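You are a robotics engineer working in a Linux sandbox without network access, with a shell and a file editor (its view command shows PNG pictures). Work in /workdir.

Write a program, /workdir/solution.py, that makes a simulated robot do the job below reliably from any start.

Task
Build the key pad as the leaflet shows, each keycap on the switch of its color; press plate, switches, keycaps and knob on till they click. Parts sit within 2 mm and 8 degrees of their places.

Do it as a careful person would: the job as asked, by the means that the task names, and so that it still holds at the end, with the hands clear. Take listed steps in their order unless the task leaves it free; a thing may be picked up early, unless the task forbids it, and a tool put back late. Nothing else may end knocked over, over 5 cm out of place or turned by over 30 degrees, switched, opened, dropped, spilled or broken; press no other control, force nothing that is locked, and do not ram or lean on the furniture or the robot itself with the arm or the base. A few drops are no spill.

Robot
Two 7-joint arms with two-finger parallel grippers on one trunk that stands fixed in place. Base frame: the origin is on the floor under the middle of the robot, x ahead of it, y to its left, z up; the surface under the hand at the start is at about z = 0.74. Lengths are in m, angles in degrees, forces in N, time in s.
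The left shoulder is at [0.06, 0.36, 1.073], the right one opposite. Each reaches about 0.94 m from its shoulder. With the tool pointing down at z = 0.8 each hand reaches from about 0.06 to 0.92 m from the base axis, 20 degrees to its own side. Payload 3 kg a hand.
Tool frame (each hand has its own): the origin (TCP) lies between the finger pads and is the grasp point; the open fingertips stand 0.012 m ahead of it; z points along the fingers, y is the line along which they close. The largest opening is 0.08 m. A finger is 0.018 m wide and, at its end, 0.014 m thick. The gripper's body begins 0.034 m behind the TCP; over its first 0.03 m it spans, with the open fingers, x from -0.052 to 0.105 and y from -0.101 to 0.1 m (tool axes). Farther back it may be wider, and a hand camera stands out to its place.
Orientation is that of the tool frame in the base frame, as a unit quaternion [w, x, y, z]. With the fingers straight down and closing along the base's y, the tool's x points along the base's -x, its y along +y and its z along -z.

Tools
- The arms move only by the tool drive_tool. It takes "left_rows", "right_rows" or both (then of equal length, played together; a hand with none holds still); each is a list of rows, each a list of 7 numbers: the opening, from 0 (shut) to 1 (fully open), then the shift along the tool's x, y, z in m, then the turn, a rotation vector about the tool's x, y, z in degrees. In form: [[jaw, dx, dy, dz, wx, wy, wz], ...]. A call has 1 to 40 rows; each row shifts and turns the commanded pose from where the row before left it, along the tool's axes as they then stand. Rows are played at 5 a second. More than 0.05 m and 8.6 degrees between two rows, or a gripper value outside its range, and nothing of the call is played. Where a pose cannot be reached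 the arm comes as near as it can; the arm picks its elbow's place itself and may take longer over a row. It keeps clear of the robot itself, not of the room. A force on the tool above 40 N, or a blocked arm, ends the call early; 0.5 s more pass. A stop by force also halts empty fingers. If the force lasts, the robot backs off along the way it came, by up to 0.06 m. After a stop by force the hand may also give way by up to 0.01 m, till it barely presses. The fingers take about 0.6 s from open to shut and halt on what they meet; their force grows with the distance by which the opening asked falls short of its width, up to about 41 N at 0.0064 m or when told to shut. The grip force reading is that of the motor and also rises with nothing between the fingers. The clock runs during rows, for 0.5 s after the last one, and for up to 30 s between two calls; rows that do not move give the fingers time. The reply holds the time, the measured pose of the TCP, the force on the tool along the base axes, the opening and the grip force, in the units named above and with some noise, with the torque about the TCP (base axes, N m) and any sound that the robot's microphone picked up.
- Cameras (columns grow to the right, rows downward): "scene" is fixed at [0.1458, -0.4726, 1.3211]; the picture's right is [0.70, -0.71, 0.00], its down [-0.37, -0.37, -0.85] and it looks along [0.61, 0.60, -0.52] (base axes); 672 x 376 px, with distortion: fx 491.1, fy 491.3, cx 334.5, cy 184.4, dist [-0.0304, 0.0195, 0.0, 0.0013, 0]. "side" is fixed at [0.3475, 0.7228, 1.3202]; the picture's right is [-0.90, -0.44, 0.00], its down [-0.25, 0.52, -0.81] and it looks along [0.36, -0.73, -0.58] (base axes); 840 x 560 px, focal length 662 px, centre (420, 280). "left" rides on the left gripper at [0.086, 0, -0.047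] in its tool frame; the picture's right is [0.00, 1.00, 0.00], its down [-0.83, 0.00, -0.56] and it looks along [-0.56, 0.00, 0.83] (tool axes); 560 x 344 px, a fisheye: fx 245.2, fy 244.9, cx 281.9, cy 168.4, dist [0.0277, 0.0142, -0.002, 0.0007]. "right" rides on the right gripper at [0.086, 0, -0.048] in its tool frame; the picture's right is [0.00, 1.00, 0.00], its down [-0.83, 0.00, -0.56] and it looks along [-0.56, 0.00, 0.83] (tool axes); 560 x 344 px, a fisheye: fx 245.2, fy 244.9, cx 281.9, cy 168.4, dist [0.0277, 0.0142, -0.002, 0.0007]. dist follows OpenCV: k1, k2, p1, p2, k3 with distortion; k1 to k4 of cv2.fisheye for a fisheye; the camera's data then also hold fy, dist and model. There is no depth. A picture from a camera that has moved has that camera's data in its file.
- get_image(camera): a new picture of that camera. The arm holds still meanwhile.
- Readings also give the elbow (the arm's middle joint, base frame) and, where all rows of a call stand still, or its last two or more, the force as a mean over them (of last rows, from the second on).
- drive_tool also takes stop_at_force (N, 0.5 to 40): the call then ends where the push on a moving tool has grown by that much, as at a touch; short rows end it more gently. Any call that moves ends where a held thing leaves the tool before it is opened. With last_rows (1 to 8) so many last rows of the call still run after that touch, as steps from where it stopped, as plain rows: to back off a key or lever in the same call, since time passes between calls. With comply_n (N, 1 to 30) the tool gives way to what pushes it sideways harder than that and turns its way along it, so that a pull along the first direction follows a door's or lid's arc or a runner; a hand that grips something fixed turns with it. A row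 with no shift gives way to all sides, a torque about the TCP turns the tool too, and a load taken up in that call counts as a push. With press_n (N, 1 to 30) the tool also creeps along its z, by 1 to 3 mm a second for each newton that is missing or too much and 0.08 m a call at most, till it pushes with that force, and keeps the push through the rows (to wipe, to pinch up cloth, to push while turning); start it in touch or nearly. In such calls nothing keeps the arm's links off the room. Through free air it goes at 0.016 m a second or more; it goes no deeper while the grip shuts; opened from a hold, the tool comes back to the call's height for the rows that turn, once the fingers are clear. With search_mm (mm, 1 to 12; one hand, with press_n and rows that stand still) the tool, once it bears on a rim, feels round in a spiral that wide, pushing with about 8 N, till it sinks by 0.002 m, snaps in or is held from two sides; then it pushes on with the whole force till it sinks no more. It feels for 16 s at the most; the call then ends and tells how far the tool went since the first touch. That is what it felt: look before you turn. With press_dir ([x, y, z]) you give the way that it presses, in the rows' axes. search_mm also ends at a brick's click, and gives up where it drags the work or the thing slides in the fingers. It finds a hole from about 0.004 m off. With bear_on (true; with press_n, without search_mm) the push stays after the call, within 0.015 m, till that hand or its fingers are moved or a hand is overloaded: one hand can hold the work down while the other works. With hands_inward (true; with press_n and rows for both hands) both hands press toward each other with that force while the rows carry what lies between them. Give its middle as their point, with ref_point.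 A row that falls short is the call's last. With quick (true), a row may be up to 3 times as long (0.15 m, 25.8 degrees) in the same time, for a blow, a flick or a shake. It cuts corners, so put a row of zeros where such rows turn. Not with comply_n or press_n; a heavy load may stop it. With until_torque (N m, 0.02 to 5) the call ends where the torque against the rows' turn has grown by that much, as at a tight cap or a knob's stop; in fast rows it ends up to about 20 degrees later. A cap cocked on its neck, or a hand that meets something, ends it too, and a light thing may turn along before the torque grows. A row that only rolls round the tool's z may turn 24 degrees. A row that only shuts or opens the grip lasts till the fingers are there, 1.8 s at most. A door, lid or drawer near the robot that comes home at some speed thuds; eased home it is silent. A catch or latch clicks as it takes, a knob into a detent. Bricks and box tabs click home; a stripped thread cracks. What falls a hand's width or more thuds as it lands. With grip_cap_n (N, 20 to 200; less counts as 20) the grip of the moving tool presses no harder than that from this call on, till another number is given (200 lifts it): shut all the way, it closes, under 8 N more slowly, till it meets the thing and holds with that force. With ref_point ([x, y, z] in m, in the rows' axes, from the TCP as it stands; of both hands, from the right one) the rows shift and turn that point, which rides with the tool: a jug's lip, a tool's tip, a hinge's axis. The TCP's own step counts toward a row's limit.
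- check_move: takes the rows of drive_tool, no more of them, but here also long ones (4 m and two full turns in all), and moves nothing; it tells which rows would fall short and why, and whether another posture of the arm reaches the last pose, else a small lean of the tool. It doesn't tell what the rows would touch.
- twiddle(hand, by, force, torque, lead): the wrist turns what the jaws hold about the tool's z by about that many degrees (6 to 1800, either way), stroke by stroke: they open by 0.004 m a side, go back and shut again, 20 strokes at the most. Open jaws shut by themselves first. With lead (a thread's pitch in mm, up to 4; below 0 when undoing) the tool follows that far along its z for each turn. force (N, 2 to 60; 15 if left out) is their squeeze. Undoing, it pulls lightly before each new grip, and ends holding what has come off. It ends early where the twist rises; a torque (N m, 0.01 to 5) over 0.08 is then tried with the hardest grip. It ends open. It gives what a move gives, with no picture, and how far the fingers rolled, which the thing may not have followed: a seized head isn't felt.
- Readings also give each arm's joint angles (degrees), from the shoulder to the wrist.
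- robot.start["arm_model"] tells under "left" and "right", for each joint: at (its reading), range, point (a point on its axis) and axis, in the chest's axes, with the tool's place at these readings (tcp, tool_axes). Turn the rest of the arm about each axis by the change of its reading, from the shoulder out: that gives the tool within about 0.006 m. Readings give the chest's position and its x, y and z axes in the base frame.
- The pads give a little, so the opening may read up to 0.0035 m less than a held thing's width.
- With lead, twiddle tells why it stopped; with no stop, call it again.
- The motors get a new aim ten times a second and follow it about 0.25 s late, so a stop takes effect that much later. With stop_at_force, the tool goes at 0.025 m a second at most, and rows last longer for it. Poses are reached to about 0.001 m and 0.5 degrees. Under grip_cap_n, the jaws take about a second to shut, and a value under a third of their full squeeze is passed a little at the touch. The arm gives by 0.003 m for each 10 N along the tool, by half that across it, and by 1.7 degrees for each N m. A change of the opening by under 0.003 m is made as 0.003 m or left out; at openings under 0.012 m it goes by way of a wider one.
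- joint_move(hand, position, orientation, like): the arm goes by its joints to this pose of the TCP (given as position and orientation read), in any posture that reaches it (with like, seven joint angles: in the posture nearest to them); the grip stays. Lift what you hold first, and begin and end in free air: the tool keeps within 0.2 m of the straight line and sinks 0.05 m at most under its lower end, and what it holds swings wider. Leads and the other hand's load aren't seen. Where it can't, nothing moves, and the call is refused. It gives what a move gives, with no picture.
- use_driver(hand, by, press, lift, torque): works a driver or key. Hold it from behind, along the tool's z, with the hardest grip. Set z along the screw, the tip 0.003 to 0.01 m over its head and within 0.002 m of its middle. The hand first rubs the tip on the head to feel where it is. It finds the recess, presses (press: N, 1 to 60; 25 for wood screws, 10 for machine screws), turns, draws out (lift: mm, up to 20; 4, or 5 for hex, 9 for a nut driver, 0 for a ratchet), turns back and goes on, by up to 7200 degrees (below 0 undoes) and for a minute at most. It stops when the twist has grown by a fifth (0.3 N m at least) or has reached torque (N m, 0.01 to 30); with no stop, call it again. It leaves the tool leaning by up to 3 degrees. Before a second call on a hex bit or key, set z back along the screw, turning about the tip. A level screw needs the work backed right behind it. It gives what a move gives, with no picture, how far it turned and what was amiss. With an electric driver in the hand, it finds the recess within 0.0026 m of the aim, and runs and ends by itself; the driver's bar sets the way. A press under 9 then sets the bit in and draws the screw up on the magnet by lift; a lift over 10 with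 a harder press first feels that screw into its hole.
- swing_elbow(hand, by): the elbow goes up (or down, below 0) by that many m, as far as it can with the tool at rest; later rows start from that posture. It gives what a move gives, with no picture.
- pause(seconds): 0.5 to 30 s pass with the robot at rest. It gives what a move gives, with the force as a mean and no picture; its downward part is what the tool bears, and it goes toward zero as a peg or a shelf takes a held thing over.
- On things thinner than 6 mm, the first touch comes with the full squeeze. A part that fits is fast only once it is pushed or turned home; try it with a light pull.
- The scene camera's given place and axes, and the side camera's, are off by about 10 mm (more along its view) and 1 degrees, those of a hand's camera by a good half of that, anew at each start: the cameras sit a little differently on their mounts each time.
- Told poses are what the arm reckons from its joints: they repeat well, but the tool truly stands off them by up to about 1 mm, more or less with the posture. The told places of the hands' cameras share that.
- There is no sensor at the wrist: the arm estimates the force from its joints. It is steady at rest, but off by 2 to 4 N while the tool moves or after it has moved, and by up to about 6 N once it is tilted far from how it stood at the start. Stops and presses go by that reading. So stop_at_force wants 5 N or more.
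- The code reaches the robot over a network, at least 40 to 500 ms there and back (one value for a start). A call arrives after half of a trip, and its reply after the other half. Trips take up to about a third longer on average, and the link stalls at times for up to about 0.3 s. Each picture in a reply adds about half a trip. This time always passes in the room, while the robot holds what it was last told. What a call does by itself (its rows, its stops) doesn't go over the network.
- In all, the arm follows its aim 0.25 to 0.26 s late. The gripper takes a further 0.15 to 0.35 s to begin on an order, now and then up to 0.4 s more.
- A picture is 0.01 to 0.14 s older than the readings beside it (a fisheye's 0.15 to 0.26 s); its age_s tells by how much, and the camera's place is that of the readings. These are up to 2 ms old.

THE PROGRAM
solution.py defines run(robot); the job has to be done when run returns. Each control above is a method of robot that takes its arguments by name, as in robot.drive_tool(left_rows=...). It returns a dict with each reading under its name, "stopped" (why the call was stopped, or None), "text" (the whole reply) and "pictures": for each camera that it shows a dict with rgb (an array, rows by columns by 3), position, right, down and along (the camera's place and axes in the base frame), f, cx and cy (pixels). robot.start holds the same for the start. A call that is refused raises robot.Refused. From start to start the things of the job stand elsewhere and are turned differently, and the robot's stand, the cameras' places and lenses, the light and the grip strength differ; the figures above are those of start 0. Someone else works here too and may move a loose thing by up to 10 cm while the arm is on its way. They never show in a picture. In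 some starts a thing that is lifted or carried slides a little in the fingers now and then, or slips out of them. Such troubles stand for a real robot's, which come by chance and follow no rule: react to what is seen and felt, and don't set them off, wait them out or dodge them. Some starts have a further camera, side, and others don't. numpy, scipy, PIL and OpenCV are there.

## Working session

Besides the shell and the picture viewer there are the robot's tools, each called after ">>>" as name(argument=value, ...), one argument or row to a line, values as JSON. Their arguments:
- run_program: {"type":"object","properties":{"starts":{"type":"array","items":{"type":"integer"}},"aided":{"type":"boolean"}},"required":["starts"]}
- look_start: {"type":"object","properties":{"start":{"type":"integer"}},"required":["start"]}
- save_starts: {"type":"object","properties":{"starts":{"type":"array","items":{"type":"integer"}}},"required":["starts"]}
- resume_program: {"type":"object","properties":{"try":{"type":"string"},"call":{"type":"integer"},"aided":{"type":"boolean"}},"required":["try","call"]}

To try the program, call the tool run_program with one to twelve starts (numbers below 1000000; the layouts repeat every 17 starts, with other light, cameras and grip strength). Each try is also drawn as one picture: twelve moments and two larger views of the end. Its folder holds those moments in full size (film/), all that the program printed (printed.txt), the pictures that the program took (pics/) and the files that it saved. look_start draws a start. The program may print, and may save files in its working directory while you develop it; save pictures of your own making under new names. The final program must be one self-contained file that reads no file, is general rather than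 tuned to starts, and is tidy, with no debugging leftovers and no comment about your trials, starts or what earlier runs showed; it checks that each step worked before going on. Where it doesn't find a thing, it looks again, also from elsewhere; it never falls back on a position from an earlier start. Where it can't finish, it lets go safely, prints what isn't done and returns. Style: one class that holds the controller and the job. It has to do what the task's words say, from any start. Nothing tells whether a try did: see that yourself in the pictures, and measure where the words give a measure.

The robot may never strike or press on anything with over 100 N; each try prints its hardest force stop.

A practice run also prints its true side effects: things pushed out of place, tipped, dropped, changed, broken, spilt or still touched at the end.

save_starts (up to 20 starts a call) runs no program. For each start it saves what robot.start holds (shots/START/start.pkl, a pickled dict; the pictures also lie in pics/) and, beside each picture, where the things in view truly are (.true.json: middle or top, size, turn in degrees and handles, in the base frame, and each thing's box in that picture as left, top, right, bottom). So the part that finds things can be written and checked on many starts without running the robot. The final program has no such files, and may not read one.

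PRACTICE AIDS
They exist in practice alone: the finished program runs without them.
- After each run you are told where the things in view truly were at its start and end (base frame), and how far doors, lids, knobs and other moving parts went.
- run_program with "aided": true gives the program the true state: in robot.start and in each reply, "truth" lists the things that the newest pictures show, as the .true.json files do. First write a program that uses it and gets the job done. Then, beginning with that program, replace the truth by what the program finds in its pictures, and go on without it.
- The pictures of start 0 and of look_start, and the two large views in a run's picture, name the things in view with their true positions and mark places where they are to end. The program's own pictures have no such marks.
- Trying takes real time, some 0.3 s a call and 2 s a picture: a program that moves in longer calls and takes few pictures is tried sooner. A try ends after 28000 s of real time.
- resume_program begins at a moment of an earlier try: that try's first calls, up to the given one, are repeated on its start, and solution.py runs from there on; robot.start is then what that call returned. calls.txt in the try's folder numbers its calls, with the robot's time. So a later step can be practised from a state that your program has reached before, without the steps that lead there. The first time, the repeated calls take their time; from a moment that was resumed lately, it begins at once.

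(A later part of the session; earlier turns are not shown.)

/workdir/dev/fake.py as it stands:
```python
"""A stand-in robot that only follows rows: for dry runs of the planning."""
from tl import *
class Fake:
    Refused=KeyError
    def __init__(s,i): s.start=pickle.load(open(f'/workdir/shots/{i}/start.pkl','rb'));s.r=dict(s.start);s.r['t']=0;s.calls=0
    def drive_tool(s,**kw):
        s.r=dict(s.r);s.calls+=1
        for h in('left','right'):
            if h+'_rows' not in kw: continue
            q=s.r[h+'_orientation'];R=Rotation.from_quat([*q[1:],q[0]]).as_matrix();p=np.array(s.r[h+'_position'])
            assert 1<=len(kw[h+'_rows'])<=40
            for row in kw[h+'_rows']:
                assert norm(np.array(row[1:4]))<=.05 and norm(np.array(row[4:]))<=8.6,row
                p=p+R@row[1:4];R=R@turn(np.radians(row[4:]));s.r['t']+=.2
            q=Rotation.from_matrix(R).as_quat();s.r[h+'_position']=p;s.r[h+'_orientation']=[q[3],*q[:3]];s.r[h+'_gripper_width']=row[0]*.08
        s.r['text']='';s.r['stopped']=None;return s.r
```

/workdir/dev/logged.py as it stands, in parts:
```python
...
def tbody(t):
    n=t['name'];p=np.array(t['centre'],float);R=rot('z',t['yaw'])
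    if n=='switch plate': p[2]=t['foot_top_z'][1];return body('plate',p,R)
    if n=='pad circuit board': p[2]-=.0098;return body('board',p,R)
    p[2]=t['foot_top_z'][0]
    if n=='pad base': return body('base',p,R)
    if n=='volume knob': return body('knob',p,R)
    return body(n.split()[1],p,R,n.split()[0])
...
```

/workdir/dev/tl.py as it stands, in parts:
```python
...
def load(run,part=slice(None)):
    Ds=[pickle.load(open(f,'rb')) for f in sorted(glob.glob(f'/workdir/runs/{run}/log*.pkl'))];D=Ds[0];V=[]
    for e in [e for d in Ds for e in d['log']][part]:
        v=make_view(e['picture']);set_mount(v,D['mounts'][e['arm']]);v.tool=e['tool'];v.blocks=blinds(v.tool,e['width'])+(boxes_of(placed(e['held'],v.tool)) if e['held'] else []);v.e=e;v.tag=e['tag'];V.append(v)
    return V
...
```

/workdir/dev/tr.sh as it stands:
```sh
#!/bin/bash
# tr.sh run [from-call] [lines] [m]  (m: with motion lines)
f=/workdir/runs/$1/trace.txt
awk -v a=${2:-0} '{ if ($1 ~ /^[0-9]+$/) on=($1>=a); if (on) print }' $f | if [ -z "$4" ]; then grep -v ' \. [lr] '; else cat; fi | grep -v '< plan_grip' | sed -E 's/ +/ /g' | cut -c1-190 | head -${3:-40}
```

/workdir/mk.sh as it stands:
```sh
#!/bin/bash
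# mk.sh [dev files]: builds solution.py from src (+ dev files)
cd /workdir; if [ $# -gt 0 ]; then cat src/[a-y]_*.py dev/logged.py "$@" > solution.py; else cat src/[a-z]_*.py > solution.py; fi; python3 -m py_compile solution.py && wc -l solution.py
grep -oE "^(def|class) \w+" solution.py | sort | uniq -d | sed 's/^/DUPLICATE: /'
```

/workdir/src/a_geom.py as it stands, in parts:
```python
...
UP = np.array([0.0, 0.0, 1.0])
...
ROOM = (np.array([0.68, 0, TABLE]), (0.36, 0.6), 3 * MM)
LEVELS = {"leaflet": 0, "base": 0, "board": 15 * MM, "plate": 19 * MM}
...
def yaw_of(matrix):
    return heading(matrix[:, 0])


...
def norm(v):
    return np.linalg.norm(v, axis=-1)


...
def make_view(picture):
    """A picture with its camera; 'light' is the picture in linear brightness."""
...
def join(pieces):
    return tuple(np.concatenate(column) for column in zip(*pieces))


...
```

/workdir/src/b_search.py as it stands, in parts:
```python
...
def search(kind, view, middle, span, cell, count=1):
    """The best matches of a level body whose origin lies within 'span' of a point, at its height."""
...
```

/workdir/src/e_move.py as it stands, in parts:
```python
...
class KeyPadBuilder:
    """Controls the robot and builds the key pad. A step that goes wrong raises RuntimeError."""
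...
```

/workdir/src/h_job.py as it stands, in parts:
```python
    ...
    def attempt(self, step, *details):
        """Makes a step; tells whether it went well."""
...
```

```bash
cd /workdir; cat dev/t_start.py
```

```text
from fake import *
Fake.swing_elbow=lambda s,**k:s.r
for i in map(int,sys.argv[1:]):
    s=KeyPadBuilder(Fake(i));s.attempt(s.survey);o=s.obstacles();s.readings=dict(s.robot.start);out=[]
    for s.arm in s.arms:
        p=s.tool();st=posture(s.arm,p)
        out.append('%s %s bend %.2f twist %.0f str %.2f clear %.0f'%(s.arm.name[0],p.p,st.bend,st.twist,st.stretch,1e3*clearance([box(p,*c) for c in HAND_BULK]+st.links,o,.05)))
    print(i,*out,brief(s.things['leaflet']) if 0 else s.things['leaflet'].p,s.readings['left_joint angles'][5],s.readings['right_joint angles'][5])
```

```bash
cd /workdir; cat > dev/t_pops.py <<'E'
import sys,glob,re
for f in sorted(sum([glob.glob(f'/workdir/runs/{p}*/trace.txt') for p in sys.argv[1:]],[])):
    L=open(f).read().split('\n');cur='';step='';out=[];n=0
    for i,l in enumerate(L):
        m=re.search(r'< pick None <([a-z ]+) \[',l) or re.search(r'> (?:finish|review) \[<?([a-z ]+)',l)
        if m: cur=m.group(1)
        m=re.search(r'([<>]) (feel_in|push|press|force_back|line_up|take|centre_board)',l)
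        if m: step=m.group(1)+m.group(2)
        if 'pop' in l: out.append('   '+cur+' '+step+' | '+re.sub(' +',' ',l)[:100])
    print(f.split('/')[-2],'keycaps',sum('pick None' in l and 'keycap' in l for l in L));print('\n'.join(out)) if out else 0
E
python3 dev/t_pops.py 061 067 075 084
```

```text
061_start11 keycaps 0
061_start13 keycaps 0
   plate >push |  393 71 858 . r 1 [ 658.1 -241.2 780.1] F [0.1 0.3 8.8] w12.7 ['heard: pop'] 
   plate <push |  397 71 864 . r 0 [ 657.8 -241.1 778.8] F [ 0.7 -0.6 1.3] w15.7 ['heard: pop'] 
   plate >feel_in |  422 77 918 . r 5 [ 683.2 -250. 782.4] F [-1.7 1.3 2.7] w12.7 ['heard: pop'] stopped in row 5 (right
   plate <push |  435 77 937 . r 0 [ 681.9 -251.2 778.8] F [1.7 0.6 0.8] w15.7 ['heard: pop'] 
   plate <push |  522 88 1132 . r 0 [ 707.5 -260.7 778.7] F [0.7 0.5 0.6] w15.7 ['heard: pop'] 
   plate >push |  615 100 1305 . r 1 [ 694.7 -222.8 785.4] F [-1. -0. 27.5] w17.0 ['heard: snap, pop'] 
   plate >push |  648 104 1363 . r 1 [ 718.6 -232. 785.3] F [-2.2 -1. 24.5] w17.0 ['heard: snap, pop'] 
   plate >push |  736 115 1556 . r 1 [ 659.4 -239.9 785.3] F [-1.9 0.9 27.7] w17.0 ['heard: snap, pop'] 
061_start19 keycaps 0
061_start23 keycaps 0
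061_start25 keycaps 0
061_start27 keycaps 0
067_start18 keycaps 0
067_start20 keycaps 0
067_start22 keycaps 0
067_start26 keycaps 0
067_start28 keycaps 0
067_start29 keycaps 0
067_start33 keycaps 0
   orange keycap >push |  813 137 1936 . r 1 [ 684.8 -126.1 794.9] F [-1.8 -1.7 5.8] w0.0 ['heard: pop'] 
   orange keycap >push |  818 137 1944 . r 1 [ 684.4 -126.3 793.3] F [-3.1 -2.8 20.4] w0.0 ['heard: snap, pop'] 
067_start34 keycaps 0
075_start20 keycaps 0
   plate >push |  616 101 1186 . l 0 [703.8 102. 787.8] F [ 1.5 -1.1 -0.2] w16.9 ['heard: pop'] 
   plate >push |  618 101 1188 . l 1 [704. 101.8 787.2] F [-0.7 0.6 5.5] w16.9 ['heard: pop'] 
   orange keycap >push |  686 107 1310 . l 1 [699. 129.1 793. ] F [-2.7 2.2 26.2] w0.0 ['heard: snap, pop'] 
075_start21 keycaps 0
075_start24 keycaps 0
075_start26 keycaps 0
075_start28 keycaps 0
075_start30 keycaps 0
075_start31 keycaps 0
075_start32 keycaps 0
075_start35 keycaps 0
075_start40 keycaps 0
084_start36 keycaps 0
084_start37 keycaps 0
084_start38 keycaps 0
084_start39 keycaps 0
084_start41 keycaps 0
   plate <push |  811 129 1687 . r 0 [ 679.7 -153.1 786.9] F [-0.8 -1.6 1.1] w19.0 ['heard: pop'] 
   green keycap  >push | 1236 167 2599 . r 1 [ 632.3 -120.6 793.1] F [-3.2 -0.7 31.1] w0.0 ['heard: pop'] 
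084_start42 keycaps 0
084_start43 keycaps 0
084_start44 keycaps 0
084_start45 keycaps 0
084_start46 keycaps 0
   plate <push |  830 126 1581 . r 5 [ 682.6 -119.6 813.1] F [-0.6 0. -0.6] w18.5 ['heard: pop'] 
   plate <push |  956 141 1854 . r 0 [ 707.4 -109.9 786.6] F [-1.8 -1.2 0.4] w18.7 ['heard: pop'] 
```

```bash
cd /workdir; dev/tr.sh 084_start46 1054 62 m; cat dev/x58.py; cat dev/mkres.py
```

```text
1054 152 2041 . r 5 [ 651.9 -141.4 810.1] F [-1. 0.6 -1.7] w26.1 
1054 152 2041 > verify []
1054 152 2041 > check_board []
1055 152 2043 . r 4 [ 718.8 -160. 849.2] F [-0.1 -0.2 -0.6] w26.1 
1056 153 2043 < match plate <plate [ 696.96 -130.71 764.97] y-166.8 t0.4 s0.72> (0.3s)
1057 153 2045 . r 3 [694.7 -94.9 850.3] F [-1. 0.8 -0.4] w26.1 
1058 154 2045 < match plate <plate [ 696.85 -130.18 764.84] y-167.3 t0.9 s0.60> (0.2s)
1058 154 2045 > force_back [<tool [ 650.98 -141.04 784.22] y-167.0 t180.0 s0.00>, [975.62 218.98 -14.69], 0.0208]
1059 154 2048 . r 4 [ 650.8 -140.3 809.2] F [-1.7 -0.6 0.1] w33.1 
1060 154 2050 . r 3 [ 651.5 -141.6 799.5] F [-0.5 0.6 -0.2] w33.1 
1061 154 2052 . r 8 [ 650.1 -141.2 783.5] F [-0.9 -1.4 1.5] w33.1 
1062 154 2054 . r 0 [ 650.3 -142.1 783.4] F [-1.3 -2.1 -0.3] w20.3 
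1063 154 2056 . r 0 [ 650.3 -142. 783.4] F [-1.7 -2.9 -0.6] w20.0 
1064 154 2057 . r 1 [ 650.3 -142. 783.4] F [ 1.6 -0.7 1.7] w20.0 
1065 154 2058 . r 1 [ 650.3 -142. 783.4] F [-4.3 -1.9 7.3] w20.0 
1066 154 2059 . r 1 [ 650.4 -141.9 783.4] F [-6. -2.6 11.3] w20.0 
1067 154 2060 . r 1 [ 650.5 -141.9 783.2] F [-11.5 -3.8 16.7] w20.0 
1068 154 2062 . r 1 [ 650.6 -141.9 783.2] F [-10.4 -2.7 17.9] w20.0 
1069 154 2063 . r 1 [ 651.7 -141.4 781.2] F [-9.8 -2.7 19.4] w20.0 
1070 154 2064 . r 1 [ 652.1 -141.4 780.3] F [-14. -2.3 23.6] w20.0 
1071 154 2071 . r 1 [ 653.3 -141.1 780.1] F [-17.8 -5.9 29.5] w20.0 
1072 154 2077 . r 1 [ 654.3 -140.6 780. ] F [-20.7 -5.9 28.3] w20.0 
1073 154 2084 . r 1 [ 655. -140.2 780.1] F [-18.8 -4.5 27.5] w20.0 
1074 154 2091 . r 1 [ 655.9 -140. 780. ] F [-19.2 -4.7 27.5] w20.0 
1075 154 2098 . r 1 [ 656.8 -139.9 780.1] F [-20.5 -3.6 27.7] w20.0 
1076 154 2104 . r 1 [ 657.4 -139.5 780.2] F [-18. -2.9 26.9] w20.0 
1077 154 2111 . r 1 [ 658. -139.5 780.1] F [-18.8 -4.6 27.5] w20.0 
1078 154 2113 . r 5 [ 658.1 -139.5 780.2] F [-2.9 -1.1 1.5] w20.0 
1079 154 2115 . r 0 [ 658.2 -138.6 780.6] F [0.5 0.4 0.7] w32.9 
1080 154 2117 . r 5 [ 658.1 -138.4 810.8] F [ 2.2 0.6 -2.5] w32.9 
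1080 154 2117 ! check_board RuntimeError('the board has jammed off its place')
1080 154 2117 > recover []
1080 154 2117 > check_board []
1081 154 2119 . r 4 [ 718.8 -160. 848.5] F [-0.4 -0.8 -0.8] w32.9 
1082 155 2119 < match plate <plate [ 702.41 -127.89 765.04] y-167.3 t0.8 s0.73> (0.2s)
1083 155 2121 . r 4 [700.2 -91.6 849.9] F [-0.3 -0.7 0.3] w32.9 
1084 156 2121 < match plate <plate [ 702.59 -127.85 764.37] y-167.6 t0.6 s0.62> (0.2s)
1084 156 2121 > force_back [<tool [ 656.06 -138.16 784.78] y-167.5 t180.0 s0.00>, [976.74 214.25 -8.29], 0.0208]
1085 156 2124 . r 4 [ 655.6 -137.7 809.8] F [-0.1 -0.1 -0.1] w32.9 
1086 156 2126 . r 3 [ 655.9 -137.7 799.7] F [-0.5 -0.7 0.3] w32.9 
1087 156 2129 . r 8 [ 655.9 -137.7 784.7] F [-1.3 0.7 0.4] w32.9 
1088 156 2130 . r 0 [ 655.9 -137.9 784.8] F [-1.9 -0.5 1.1] w20.2 
1089 156 2132 . r 0 [ 655.9 -137.9 784.8] F [-2. -0.4 1.2] w19.8 
1090 156 2133 . r 1 [ 655.9 -137.9 784.8] F [-4. -0.9 5.3] w19.8 
1091 156 2134 . r 1 [ 655.9 -137.9 784.8] F [-5.8 -1.6 9.4] w19.8 
1092 156 2136 . r 1 [ 656. -137.8 784.8] F [-10.2 -4. 14.4] w19.8 
1093 156 2137 . r 1 [ 656.1 -137.8 784.7] F [-11.2 -2.1 17.9] w19.8 
1094 156 2138 . r 1 [ 656.4 -137.8 784.5] F [-15.4 -2.7 21.9] w19.8 
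1095 156 2139 . r 1 [ 656.9 -137.7 784.3] F [-17.3 -3.4 24.8] w19.6 
1096 156 2146 . r 1 [ 659.4 -137.3 780.2] F [-10.9 -1.3 16.5] w19.6 
1097 156 2147 . r 1 [ 659.5 -137.3 780.2] F [-13.8 -1.7 20.4] w19.6 
1098 156 2148 . r 1 [ 659.7 -137.3 780.1] F [-18.3 -4. 25.5] w19.6 
1099 156 2155 . r 1 [ 660.3 -136.9 780.3] F [-20.7 -5.7 28.1] w19.6 
1100 156 2162 . r 1 [ 661.1 -136.8 780.4] F [-18.7 -5. 27.4] w19.6 
1101 156 2168 . r 1 [ 661.8 -136.5 780.1] F [-20.8 -5.5 28.2] w19.6 
1102 156 2175 . r 1 [ 662.5 -136.3 780.1] F [-18. -4.1 27.3] w19.6 
1103 156 2182 . r 1 [ 663. -136.3 780.1] F [-18.5 -4.3 27.6] w19.6 
1104 156 2188 . r 1 [ 663.7 -136.1 780.3] F [-19.7 -3. 28. ] w19.6 
1105 156 2190 . r 5 [ 663.8 -136.1 780.4] F [-3. -2.7 0.7] w19.6 
1106 156 2192 . r 0 [ 664. -135.4 779.6] F [-1.2 -0.8 -0.8] w32.6 
1107 156 2194 . r 5 [ 664.2 -135.3 809.5] F [-1.1 -0.1 -0.4] w32.6 
1107 156 2194 ! check_board RuntimeError('the board has jammed off its place')
def boff(s):
    T=s.truth;return (np.array(T['board']['centre'])-T['base']['centre'])@rot('z',T['board']['yaw'])*1e3
def script(s):
    s.cap=150;s.pops=0;s.clicks=sum(p.kind not in('base','board') for p in with_load(s.things[s.pad]));print(boff(s))
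    if s.todo:
        while 'plate' in s.todo and s.spent[s.todo[0]]<PATIENCE:
            s.spent[s.todo[0]]+=1;s.attempt(s.advance,s.todo[0])
        s.locate(s.pad,heading(s.things[s.pad].p-s.arm.shoulder))
    else: print('verify',s.verify())
    print(boff(s),s.clicks,s.pops)
"""mkres.py run picture-index|c<call> script.py : builds solution.py that restores the logged state; prints the call to resume from"""
import sys,pickle,base64,subprocess,zlib
run,k,script=sys.argv[1:4]
import glob
L=[e for f in sorted(glob.glob(f'/workdir/runs/{run}/log*.pkl')) for e in pickle.load(open(f,'rb'))['log']]
e=[x for x in L if x['call']<=int(k[1:])][-1] if k[0]=='c' else L[int(k)]
st={a:e.get(a) for a in 'things held pad colours todo arms builder arm'.split()}
open('/workdir/v/state.py','w').write('''
STATE=%r
def restore(robot):
    import base64,zlib
    e=pickle.loads(zlib.decompress(base64.b64decode(STATE)));s=Logged(robot)
    s.things=e['things'];s.pad=e['pad'];s.colours=e['colours'];s.todo=e['todo']
    for a in s.arms:
        a.mount[:],a.level,a.jaw=e['arms'][a.name]
        if a.name==e['builder']: s.builder=a
        else: s.helper=a
    for a in s.arms:
        s.arm=a;s.look()
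    s.arm=[a for a in s.arms if a.name==e['arm']][0];s.arm.held=e['held']
    return s
def run(robot):
    s=restore(robot)
    try: script(s)
    except Exception: traceback.print_exc(limit=-3)
    finally: s.save();print('calls',s.robot.n,'todo',s.todo[:2])
'''%base64.b64encode(zlib.compress(pickle.dumps(st))).decode())
subprocess.run(['/workdir/mk.sh','/workdir/v/state.py',script]);print('call',e['call'],'t',e['t'],e['tag'])
```

```bash
cd /workdir/dev; cat fake.py | head -40; cat > t_surv.py <<'E'
from fake import *
import glob,json
Fake.swing_elbow=lambda s,**k:s.r
for i in map(int,sys.argv[1:]):
    s=KeyPadBuilder(Fake(i));s.attempt(s.survey);T={};other={}
    for f in glob.glob(f'/workdir/shots/{i}/pics/*.true.json'):
        j=json.load(open(f))
        for t in (j if isinstance(j,list) else j['things']):
            if t['name'] in('pad base','pad circuit board','switch plate'): b=tbody(t);T[b.name]=b
    print(i,*['%s %s s%.2f |'%(n,'%.0f'%(norm((s.things[n].p-T[n].p)[:2])*1e3) if n in T else '?',s.things[n].score) for n in('base','board','plate')],*['%s %s s%.2f'%(n,(s.things[n].p[:2]*1e3).round(),s.things[n].score) for n in('leaflet','left tray','right tray')],flush=True)
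E
(python3 t_surv.py 43 1000 1001 1002 1003 1004 1005 1006 1007 1008 > ../v/s1.txt 2>&1 &) ; python3 t_surv.py 1009 1010 1011 1012 1013 1014 1015 1016 1017 1018; sleep 5; cat ../v/s1.txt
```

```text
"""A stand-in robot that only follows rows: for dry runs of the planning."""
from tl import *
class Fake:
    Refused=KeyError
    def __init__(s,i): s.start=pickle.load(open(f'/workdir/shots/{i}/start.pkl','rb'));s.r=dict(s.start);s.r['t']=0;s.calls=0
    def drive_tool(s,**kw):
        s.r=dict(s.r);s.calls+=1
        for h in('left','right'):
            if h+'_rows' not in kw: continue
            q=s.r[h+'_orientation'];R=Rotation.from_quat([*q[1:],q[0]]).as_matrix();p=np.array(s.r[h+'_position'])
            assert 1<=len(kw[h+'_rows'])<=40
            for row in kw[h+'_rows']:
                assert norm(np.array(row[1:4]))<=.05 and norm(np.array(row[4:]))<=8.6,row
                p=p+R@row[1:4];R=R@turn(np.radians(row[4:]));s.r['t']+=.2
            q=Rotation.from_matrix(R).as_quat();s.r[h+'_position']=p;s.r[h+'_orientation']=[q[3],*q[:3]];s.r[h+'_gripper_width']=row[0]*.08
        s.r['text']='';s.r['stopped']=None;return s.r
1009 base 9 s0.92 | board 4 s0.89 | plate 7 s1.00 | leaflet [554. -60.] s0.98 left tray [707. 105.] s0.91 right tray [ 707. -318.] s0.98
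1010 base 4 s0.89 | board 11 s0.51 | plate 13 s0.99 | leaflet [ 545. -186.] s0.94 left tray [707.  45.] s0.73 right tray [ 719. -372.] s0.81
1011 base 7 s0.97 | board 11 s0.87 | plate 16 s1.00 | leaflet [ 482. -159.] s0.97 left tray [665.  45.] s0.98 right tray [ 641. -357.] s0.97
1012 base 16 s0.94 | board 13 s0.60 | plate 14 s0.96 | leaflet [ 584. -138.] s0.90 left tray [707.   0.] s0.89 right tray [ 713. -423.] s0.70
1013 base 11 s0.96 | board 7 s0.90 | plate 6 s1.00 | leaflet [557. -51.] s0.97 left tray [704.  96.] s0.93 right tray [ 701. -312.] s0.91
1014 base 16 s0.96 | board 8 s0.72 | plate 15 s0.98 | leaflet [575. -75.] s0.95 left tray [701.  93.] s0.94 right tray [ 704. -300.] s0.62
1015 base 9 s0.89 | board 7 s0.89 | plate 6 s1.00 | leaflet [ 566. -102.] s0.96 left tray [710.  90.] s0.94 right tray [ 704. -309.] s0.94
1016 base 15 s0.98 | board 10 s0.56 | plate 14 s1.00 | leaflet [ 548. -195.] s0.98 left tray [719.  -6.] s0.86 right tray [ 698. -414.] s0.87
1017 base 6 s0.95 | board 2 s0.64 | plate 3 s0.99 | leaflet [ 506. -156.] s0.98 left tray [662.  96.] s0.86 right tray [ 659. -312.] s0.96
1018 base 12 s0.93 | board 3 s0.49 | plate 8 s0.99 | leaflet [842.  66.] s0.98 left tray [683. 312.] s0.93 right tray [686. -96.] s0.76
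43 base 8 s0.95 | board 427 s0.35 | plate 2 s0.96 | leaflet [ 590. -132.] s0.95 left tray [710.  -3.] s0.90 right tray [ 707. -435.] s0.55
1000 base 5 s0.93 | board 4 s0.81 | plate 3 s0.99 | leaflet [ 509. -156.] s0.98 left tray [413. -45.] s0.53 right tray [ 656. -318.] s0.94
1001 base 7 s0.97 | board 7 s0.54 | plate 6 s0.99 | leaflet [857.  78.] s0.96 left tray [689. 309.] s0.93 right tray [ 680. -102.] s0.85
1002 base 13 s0.95 | board 4 s0.74 | plate 5 s1.00 | leaflet [ 488. -168.] s0.95 left tray [656.  48.] s0.84 right tray [ 653. -366.] s0.85
1003 base 8 s0.95 | board 9 s0.87 | plate 9 s0.99 | leaflet [842. 159.] s0.97 left tray [689. 309.] s0.96 right tray [698. -96.] s0.77
1004 base 4 s0.95 | board 1 s0.78 | plate 3 s1.00 | leaflet [ 578. -123.] s0.96 left tray [713.  93.] s0.85 right tray [ 701. -330.] s0.87
1005 base 24 s0.89 | board 3 s0.77 | plate 3 s0.99 | leaflet [848.  63.] s0.95 left tray [683. 327.] s0.94 right tray [ 695. -105.] s0.89
1006 base 10 s0.91 | board 5 s0.87 | plate 8 s1.00 | leaflet [842.  63.] s0.93 left tray [689. 312.] s0.93 right tray [ 689. -102.] s0.70
1007 base 9 s0.97 | board 5 s0.94 | plate 7 s0.99 | leaflet [ 494. -153.] s0.99 left tray [656.  -9.] s0.91 right tray [ 653. -405.] s0.95
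1008 base 4 s0.92 | board 7 s0.75 | plate 11 s1.00 | leaflet [506. -93.] s0.93 left tray [659. 141.] s0.91 right tray [ 659. -258.] s0.89
```

View /workdir/runs/084_start43/pics/000_scene.png

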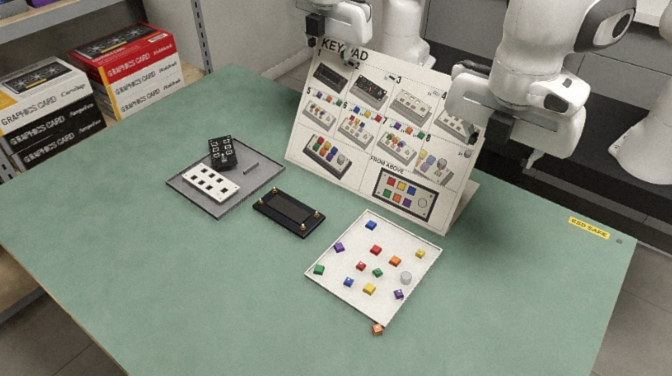

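```bash
cd /workdir/dev; cat > t_surv2.py <<'E'
from fake import *
import glob,json
out={}
for i in map(int,sys.argv[2:]):
    st=Fake(i).start;T={}
    for f in glob.glob(f'/workdir/shots/{i}/pics/*.true.json'):
        j=json.load(open(f))
        for t in (j if isinstance(j,list) else j['things']):
            if t['name'] in('pad base','pad circuit board','switch plate'): b=tbody(t);T[b.name]=b.p
    C={}
    for n,pic in st['pictures'].items():
        v=make_view(pic)
        for kind,level in {**LEVELS,'tray':0}.items():
            t0=time.process_time();C[kind,n]=[(m.p,m.score,yaw_of(m.R)) for m in search(kind,v,ROOM[0]+level*UP,*ROOM[1:],count=3)]
    out[i]=(T,C);pickle.dump(out,open(sys.argv[1],'wb'))
E
time ((python3 t_surv2.py ../v/sv1.pkl 43 1000 1001 1002 1003 1004 1005 1006 1007 1008 0 1 2 3 4 5 6 7 &) ; python3 t_surv2.py ../v/sv2.pkl 1009 1010 1011 1012 1013 1014 1015 1016 1017 1018 8 9 10 11 12 13 14 15 16); sleep 10
cat > t_surv3.py <<'E'
import pickle,numpy as np
D={**pickle.load(open('../v/sv1.pkl','rb')),**pickle.load(open('../v/sv2.pkl','rb'))}
for i,(T,C) in D.items():
    print(i,end=' ')
    for k in('base','board','plate'):
        print(k[:2],*['%3.0f/%2.0f'%(np.linalg.norm((C[k,n][0][0]-T[k])[:2])*1e3,C[k,n][0][1]*99) if (k,n) in C and k in T else '   -  ' for n in('scene','side','left','right')],end=' | ')
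    print()
E
python3 t_surv3.py
```

```text
43 ba  27/95  20/81   8/94 292/27 | bo  25/41  20/96 427/34  41/33 | pl  28/99  18/99   2/95 152/48 | 
1000 ba  24/94   7/91   5/92   8/74 | bo  51/31   7/65   6/39   4/80 | pl  23/94   5/99   9/94   3/98 | 
1001 ba  12/94  15/74   7/96  17/90 | bo  27/56 634/42   7/54  35/32 | pl  24/97 414/70   6/98  14/95 | 
1002 ba  27/58   6/96  13/94   7/94 | bo  24/77   4/58 476/37   4/73 | pl  20/98   6/99  12/97   5/99 | 
1003 ba  30/94  16/81   6/76   8/94 | bo  25/76   5/92   9/87  19/47 | pl  27/99   7/98   9/98  16/98 | 
1004 ba   6/95  13/66   4/94   6/94 | bo   3/45   8/86  14/51   1/77 | pl   6/99  10/98  11/97   3/99 | 
1005 ba  24/93   8/66   6/84  24/88 | bo  26/52   1/63   3/76  30/33 | pl  32/98 443/68   3/98 440/52 | 
1006 ba  16/83   4/96   7/78  10/90 | bo  37/43   4/95   5/86  12/33 | pl  24/94   3/99   8/99 427/60 | 
1007 ba  13/96   8/51   9/96  11/87 | bo  13/62   7/98 197/37   5/93 | pl  15/99   6/96   8/93   7/98 | 
1008 ba  21/95   4/67   4/91   7/88 | bo  18/59  98/52   6/45   7/74 | pl  22/99   7/95  12/96  11/99 | 
0 ba  25/89  22/78   5/86  13/94 | bo  26/52  12/95   6/62  16/42 | pl  28/99  15/99   6/99  10/97 | 
1 ba  19/89  16/82   6/95   7/92 | bo  13/42   4/97 455/32  11/67 | pl  17/99   7/99  18/93   9/99 | 
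2 ba   7/94  10/94   5/79  15/86 | bo   8/52  12/61  10/76  40/32 | pl   6/99   8/91   7/99 278/54 | 
3 ba  15/97  16/91   4/89  11/94 | bo  19/86   4/93   5/54  16/36 | pl  21/99   6/99   4/99  15/96 | 
4 ba  40/86   5/76   5/95   4/53 | bo  55/58  11/97   4/46   4/98 | pl  47/94  10/98   3/98   4/98 | 
5 ba  13/96  24/80  12/92  13/74 | bo   6/50  25/96  15/56   9/71 | pl   6/99  25/98  11/97  11/98 | 
6 ba  28/96   7/76   6/83   7/85 | bo  25/60   8/97  30/40   5/92 | pl  28/99   8/99  16/87   2/99 | 
7 ba  14/64  28/84  11/96   7/68 | bo 340/41  27/53 472/34   4/64 | pl  13/81  33/97  14/98   4/99 | 
1009 ba  14/87  15/93  14/87   9/91 | bo  17/76  60/39  28/36   4/88 | pl  16/99  18/98   9/97   7/99 | 
1010 ba   4/93   7/81   8/87   4/88 | bo   3/50   7/90  57/29  11/51 | pl  13/98   8/99   4/87  13/98 | 
1011 ba  25/90   5/67   7/96  17/94 | bo  24/53   9/93 170/37  11/86 | pl  27/99   6/99   6/53  16/99 | 
1012 ba  11/90   2/66  16/93   2/89 | bo  26/40   5/96  12/31  13/59 | pl  17/98   2/97  14/95  14/94 | 
1013 ba  17/61   9/92  11/95  13/87 | bo 138/43  17/88   7/42   7/89 | pl  22/77  13/99   7/95   6/99 | 
1014 ba   3/93   9/79  14/94  16/96 | bo   6/49  10/89  16/46   8/71 | pl   5/99   7/99  15/97  13/91 | 
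1015 ba  15/96   2/59   4/87   9/88 | bo  13/65  33/59 393/37   7/88 | pl  13/99   8/98   8/91   6/99 | 
1016 ba  48/90  12/90   3/95  15/97 | bo  57/52   9/86   5/47  10/56 | pl  51/94   9/99   9/96  14/99 | 
1017 ba  26/96  12/86   6/95   5/84 | bo  44/47   2/90   8/34   2/63 | pl  37/96   4/99   8/97   3/98 | 
1018 ba  78/78   7/90  12/92   6/76 | bo  96/47   8/93   3/49   3/45 | pl 102/81 404/64   8/98   6/66 | 
8 ba  16/89   9/88   5/96  17/88 | bo  18/61   7/94 208/32   7/94 | pl  15/99   5/99   9/88  11/99 | 
9 ba  17/95 247/46  15/92  16/92 | bo  10/56   2/95 534/28   9/81 | pl  12/99   1/97  15/92  12/99 | 
10 ba  26/93  20/84   0/95   3/91 | bo  28/66  12/68   4/39   7/81 | pl  26/99  12/98   4/93   7/99 | 
11 ba  12/79  13/88   6/94  18/92 | bo   9/87   5/67  22/43  14/76 | pl   5/98   8/99  10/99  16/99 | 
12 ba   4/91 248/41   5/86   8/93 | bo   7/64   9/74  17/46   2/81 | pl   6/97   9/98  12/94   1/99 | 
13 ba  21/87  12/76   7/94   4/79 | bo  21/42  13/91  30/37   2/81 | pl  21/98  10/94   5/91   3/98 | 
14 ba  34/94   4/93   6/92   5/87 | bo  45/40   2/85  13/41   3/77 | pl  33/99   3/99  10/98   4/99 | 
15 ba  12/93   9/86   9/91  19/91 | bo  18/63   7/95  15/60   4/43 | pl  18/99   6/89   9/98  15/88 | 
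16 ba   8/78  10/94  25/88   7/86 | bo   5/77  16/57 332/33   5/91 | pl   8/99  16/99  34/80   6/99 | 
real	2m11.604s
user	2m7.837s
sys	0m2.652s
```

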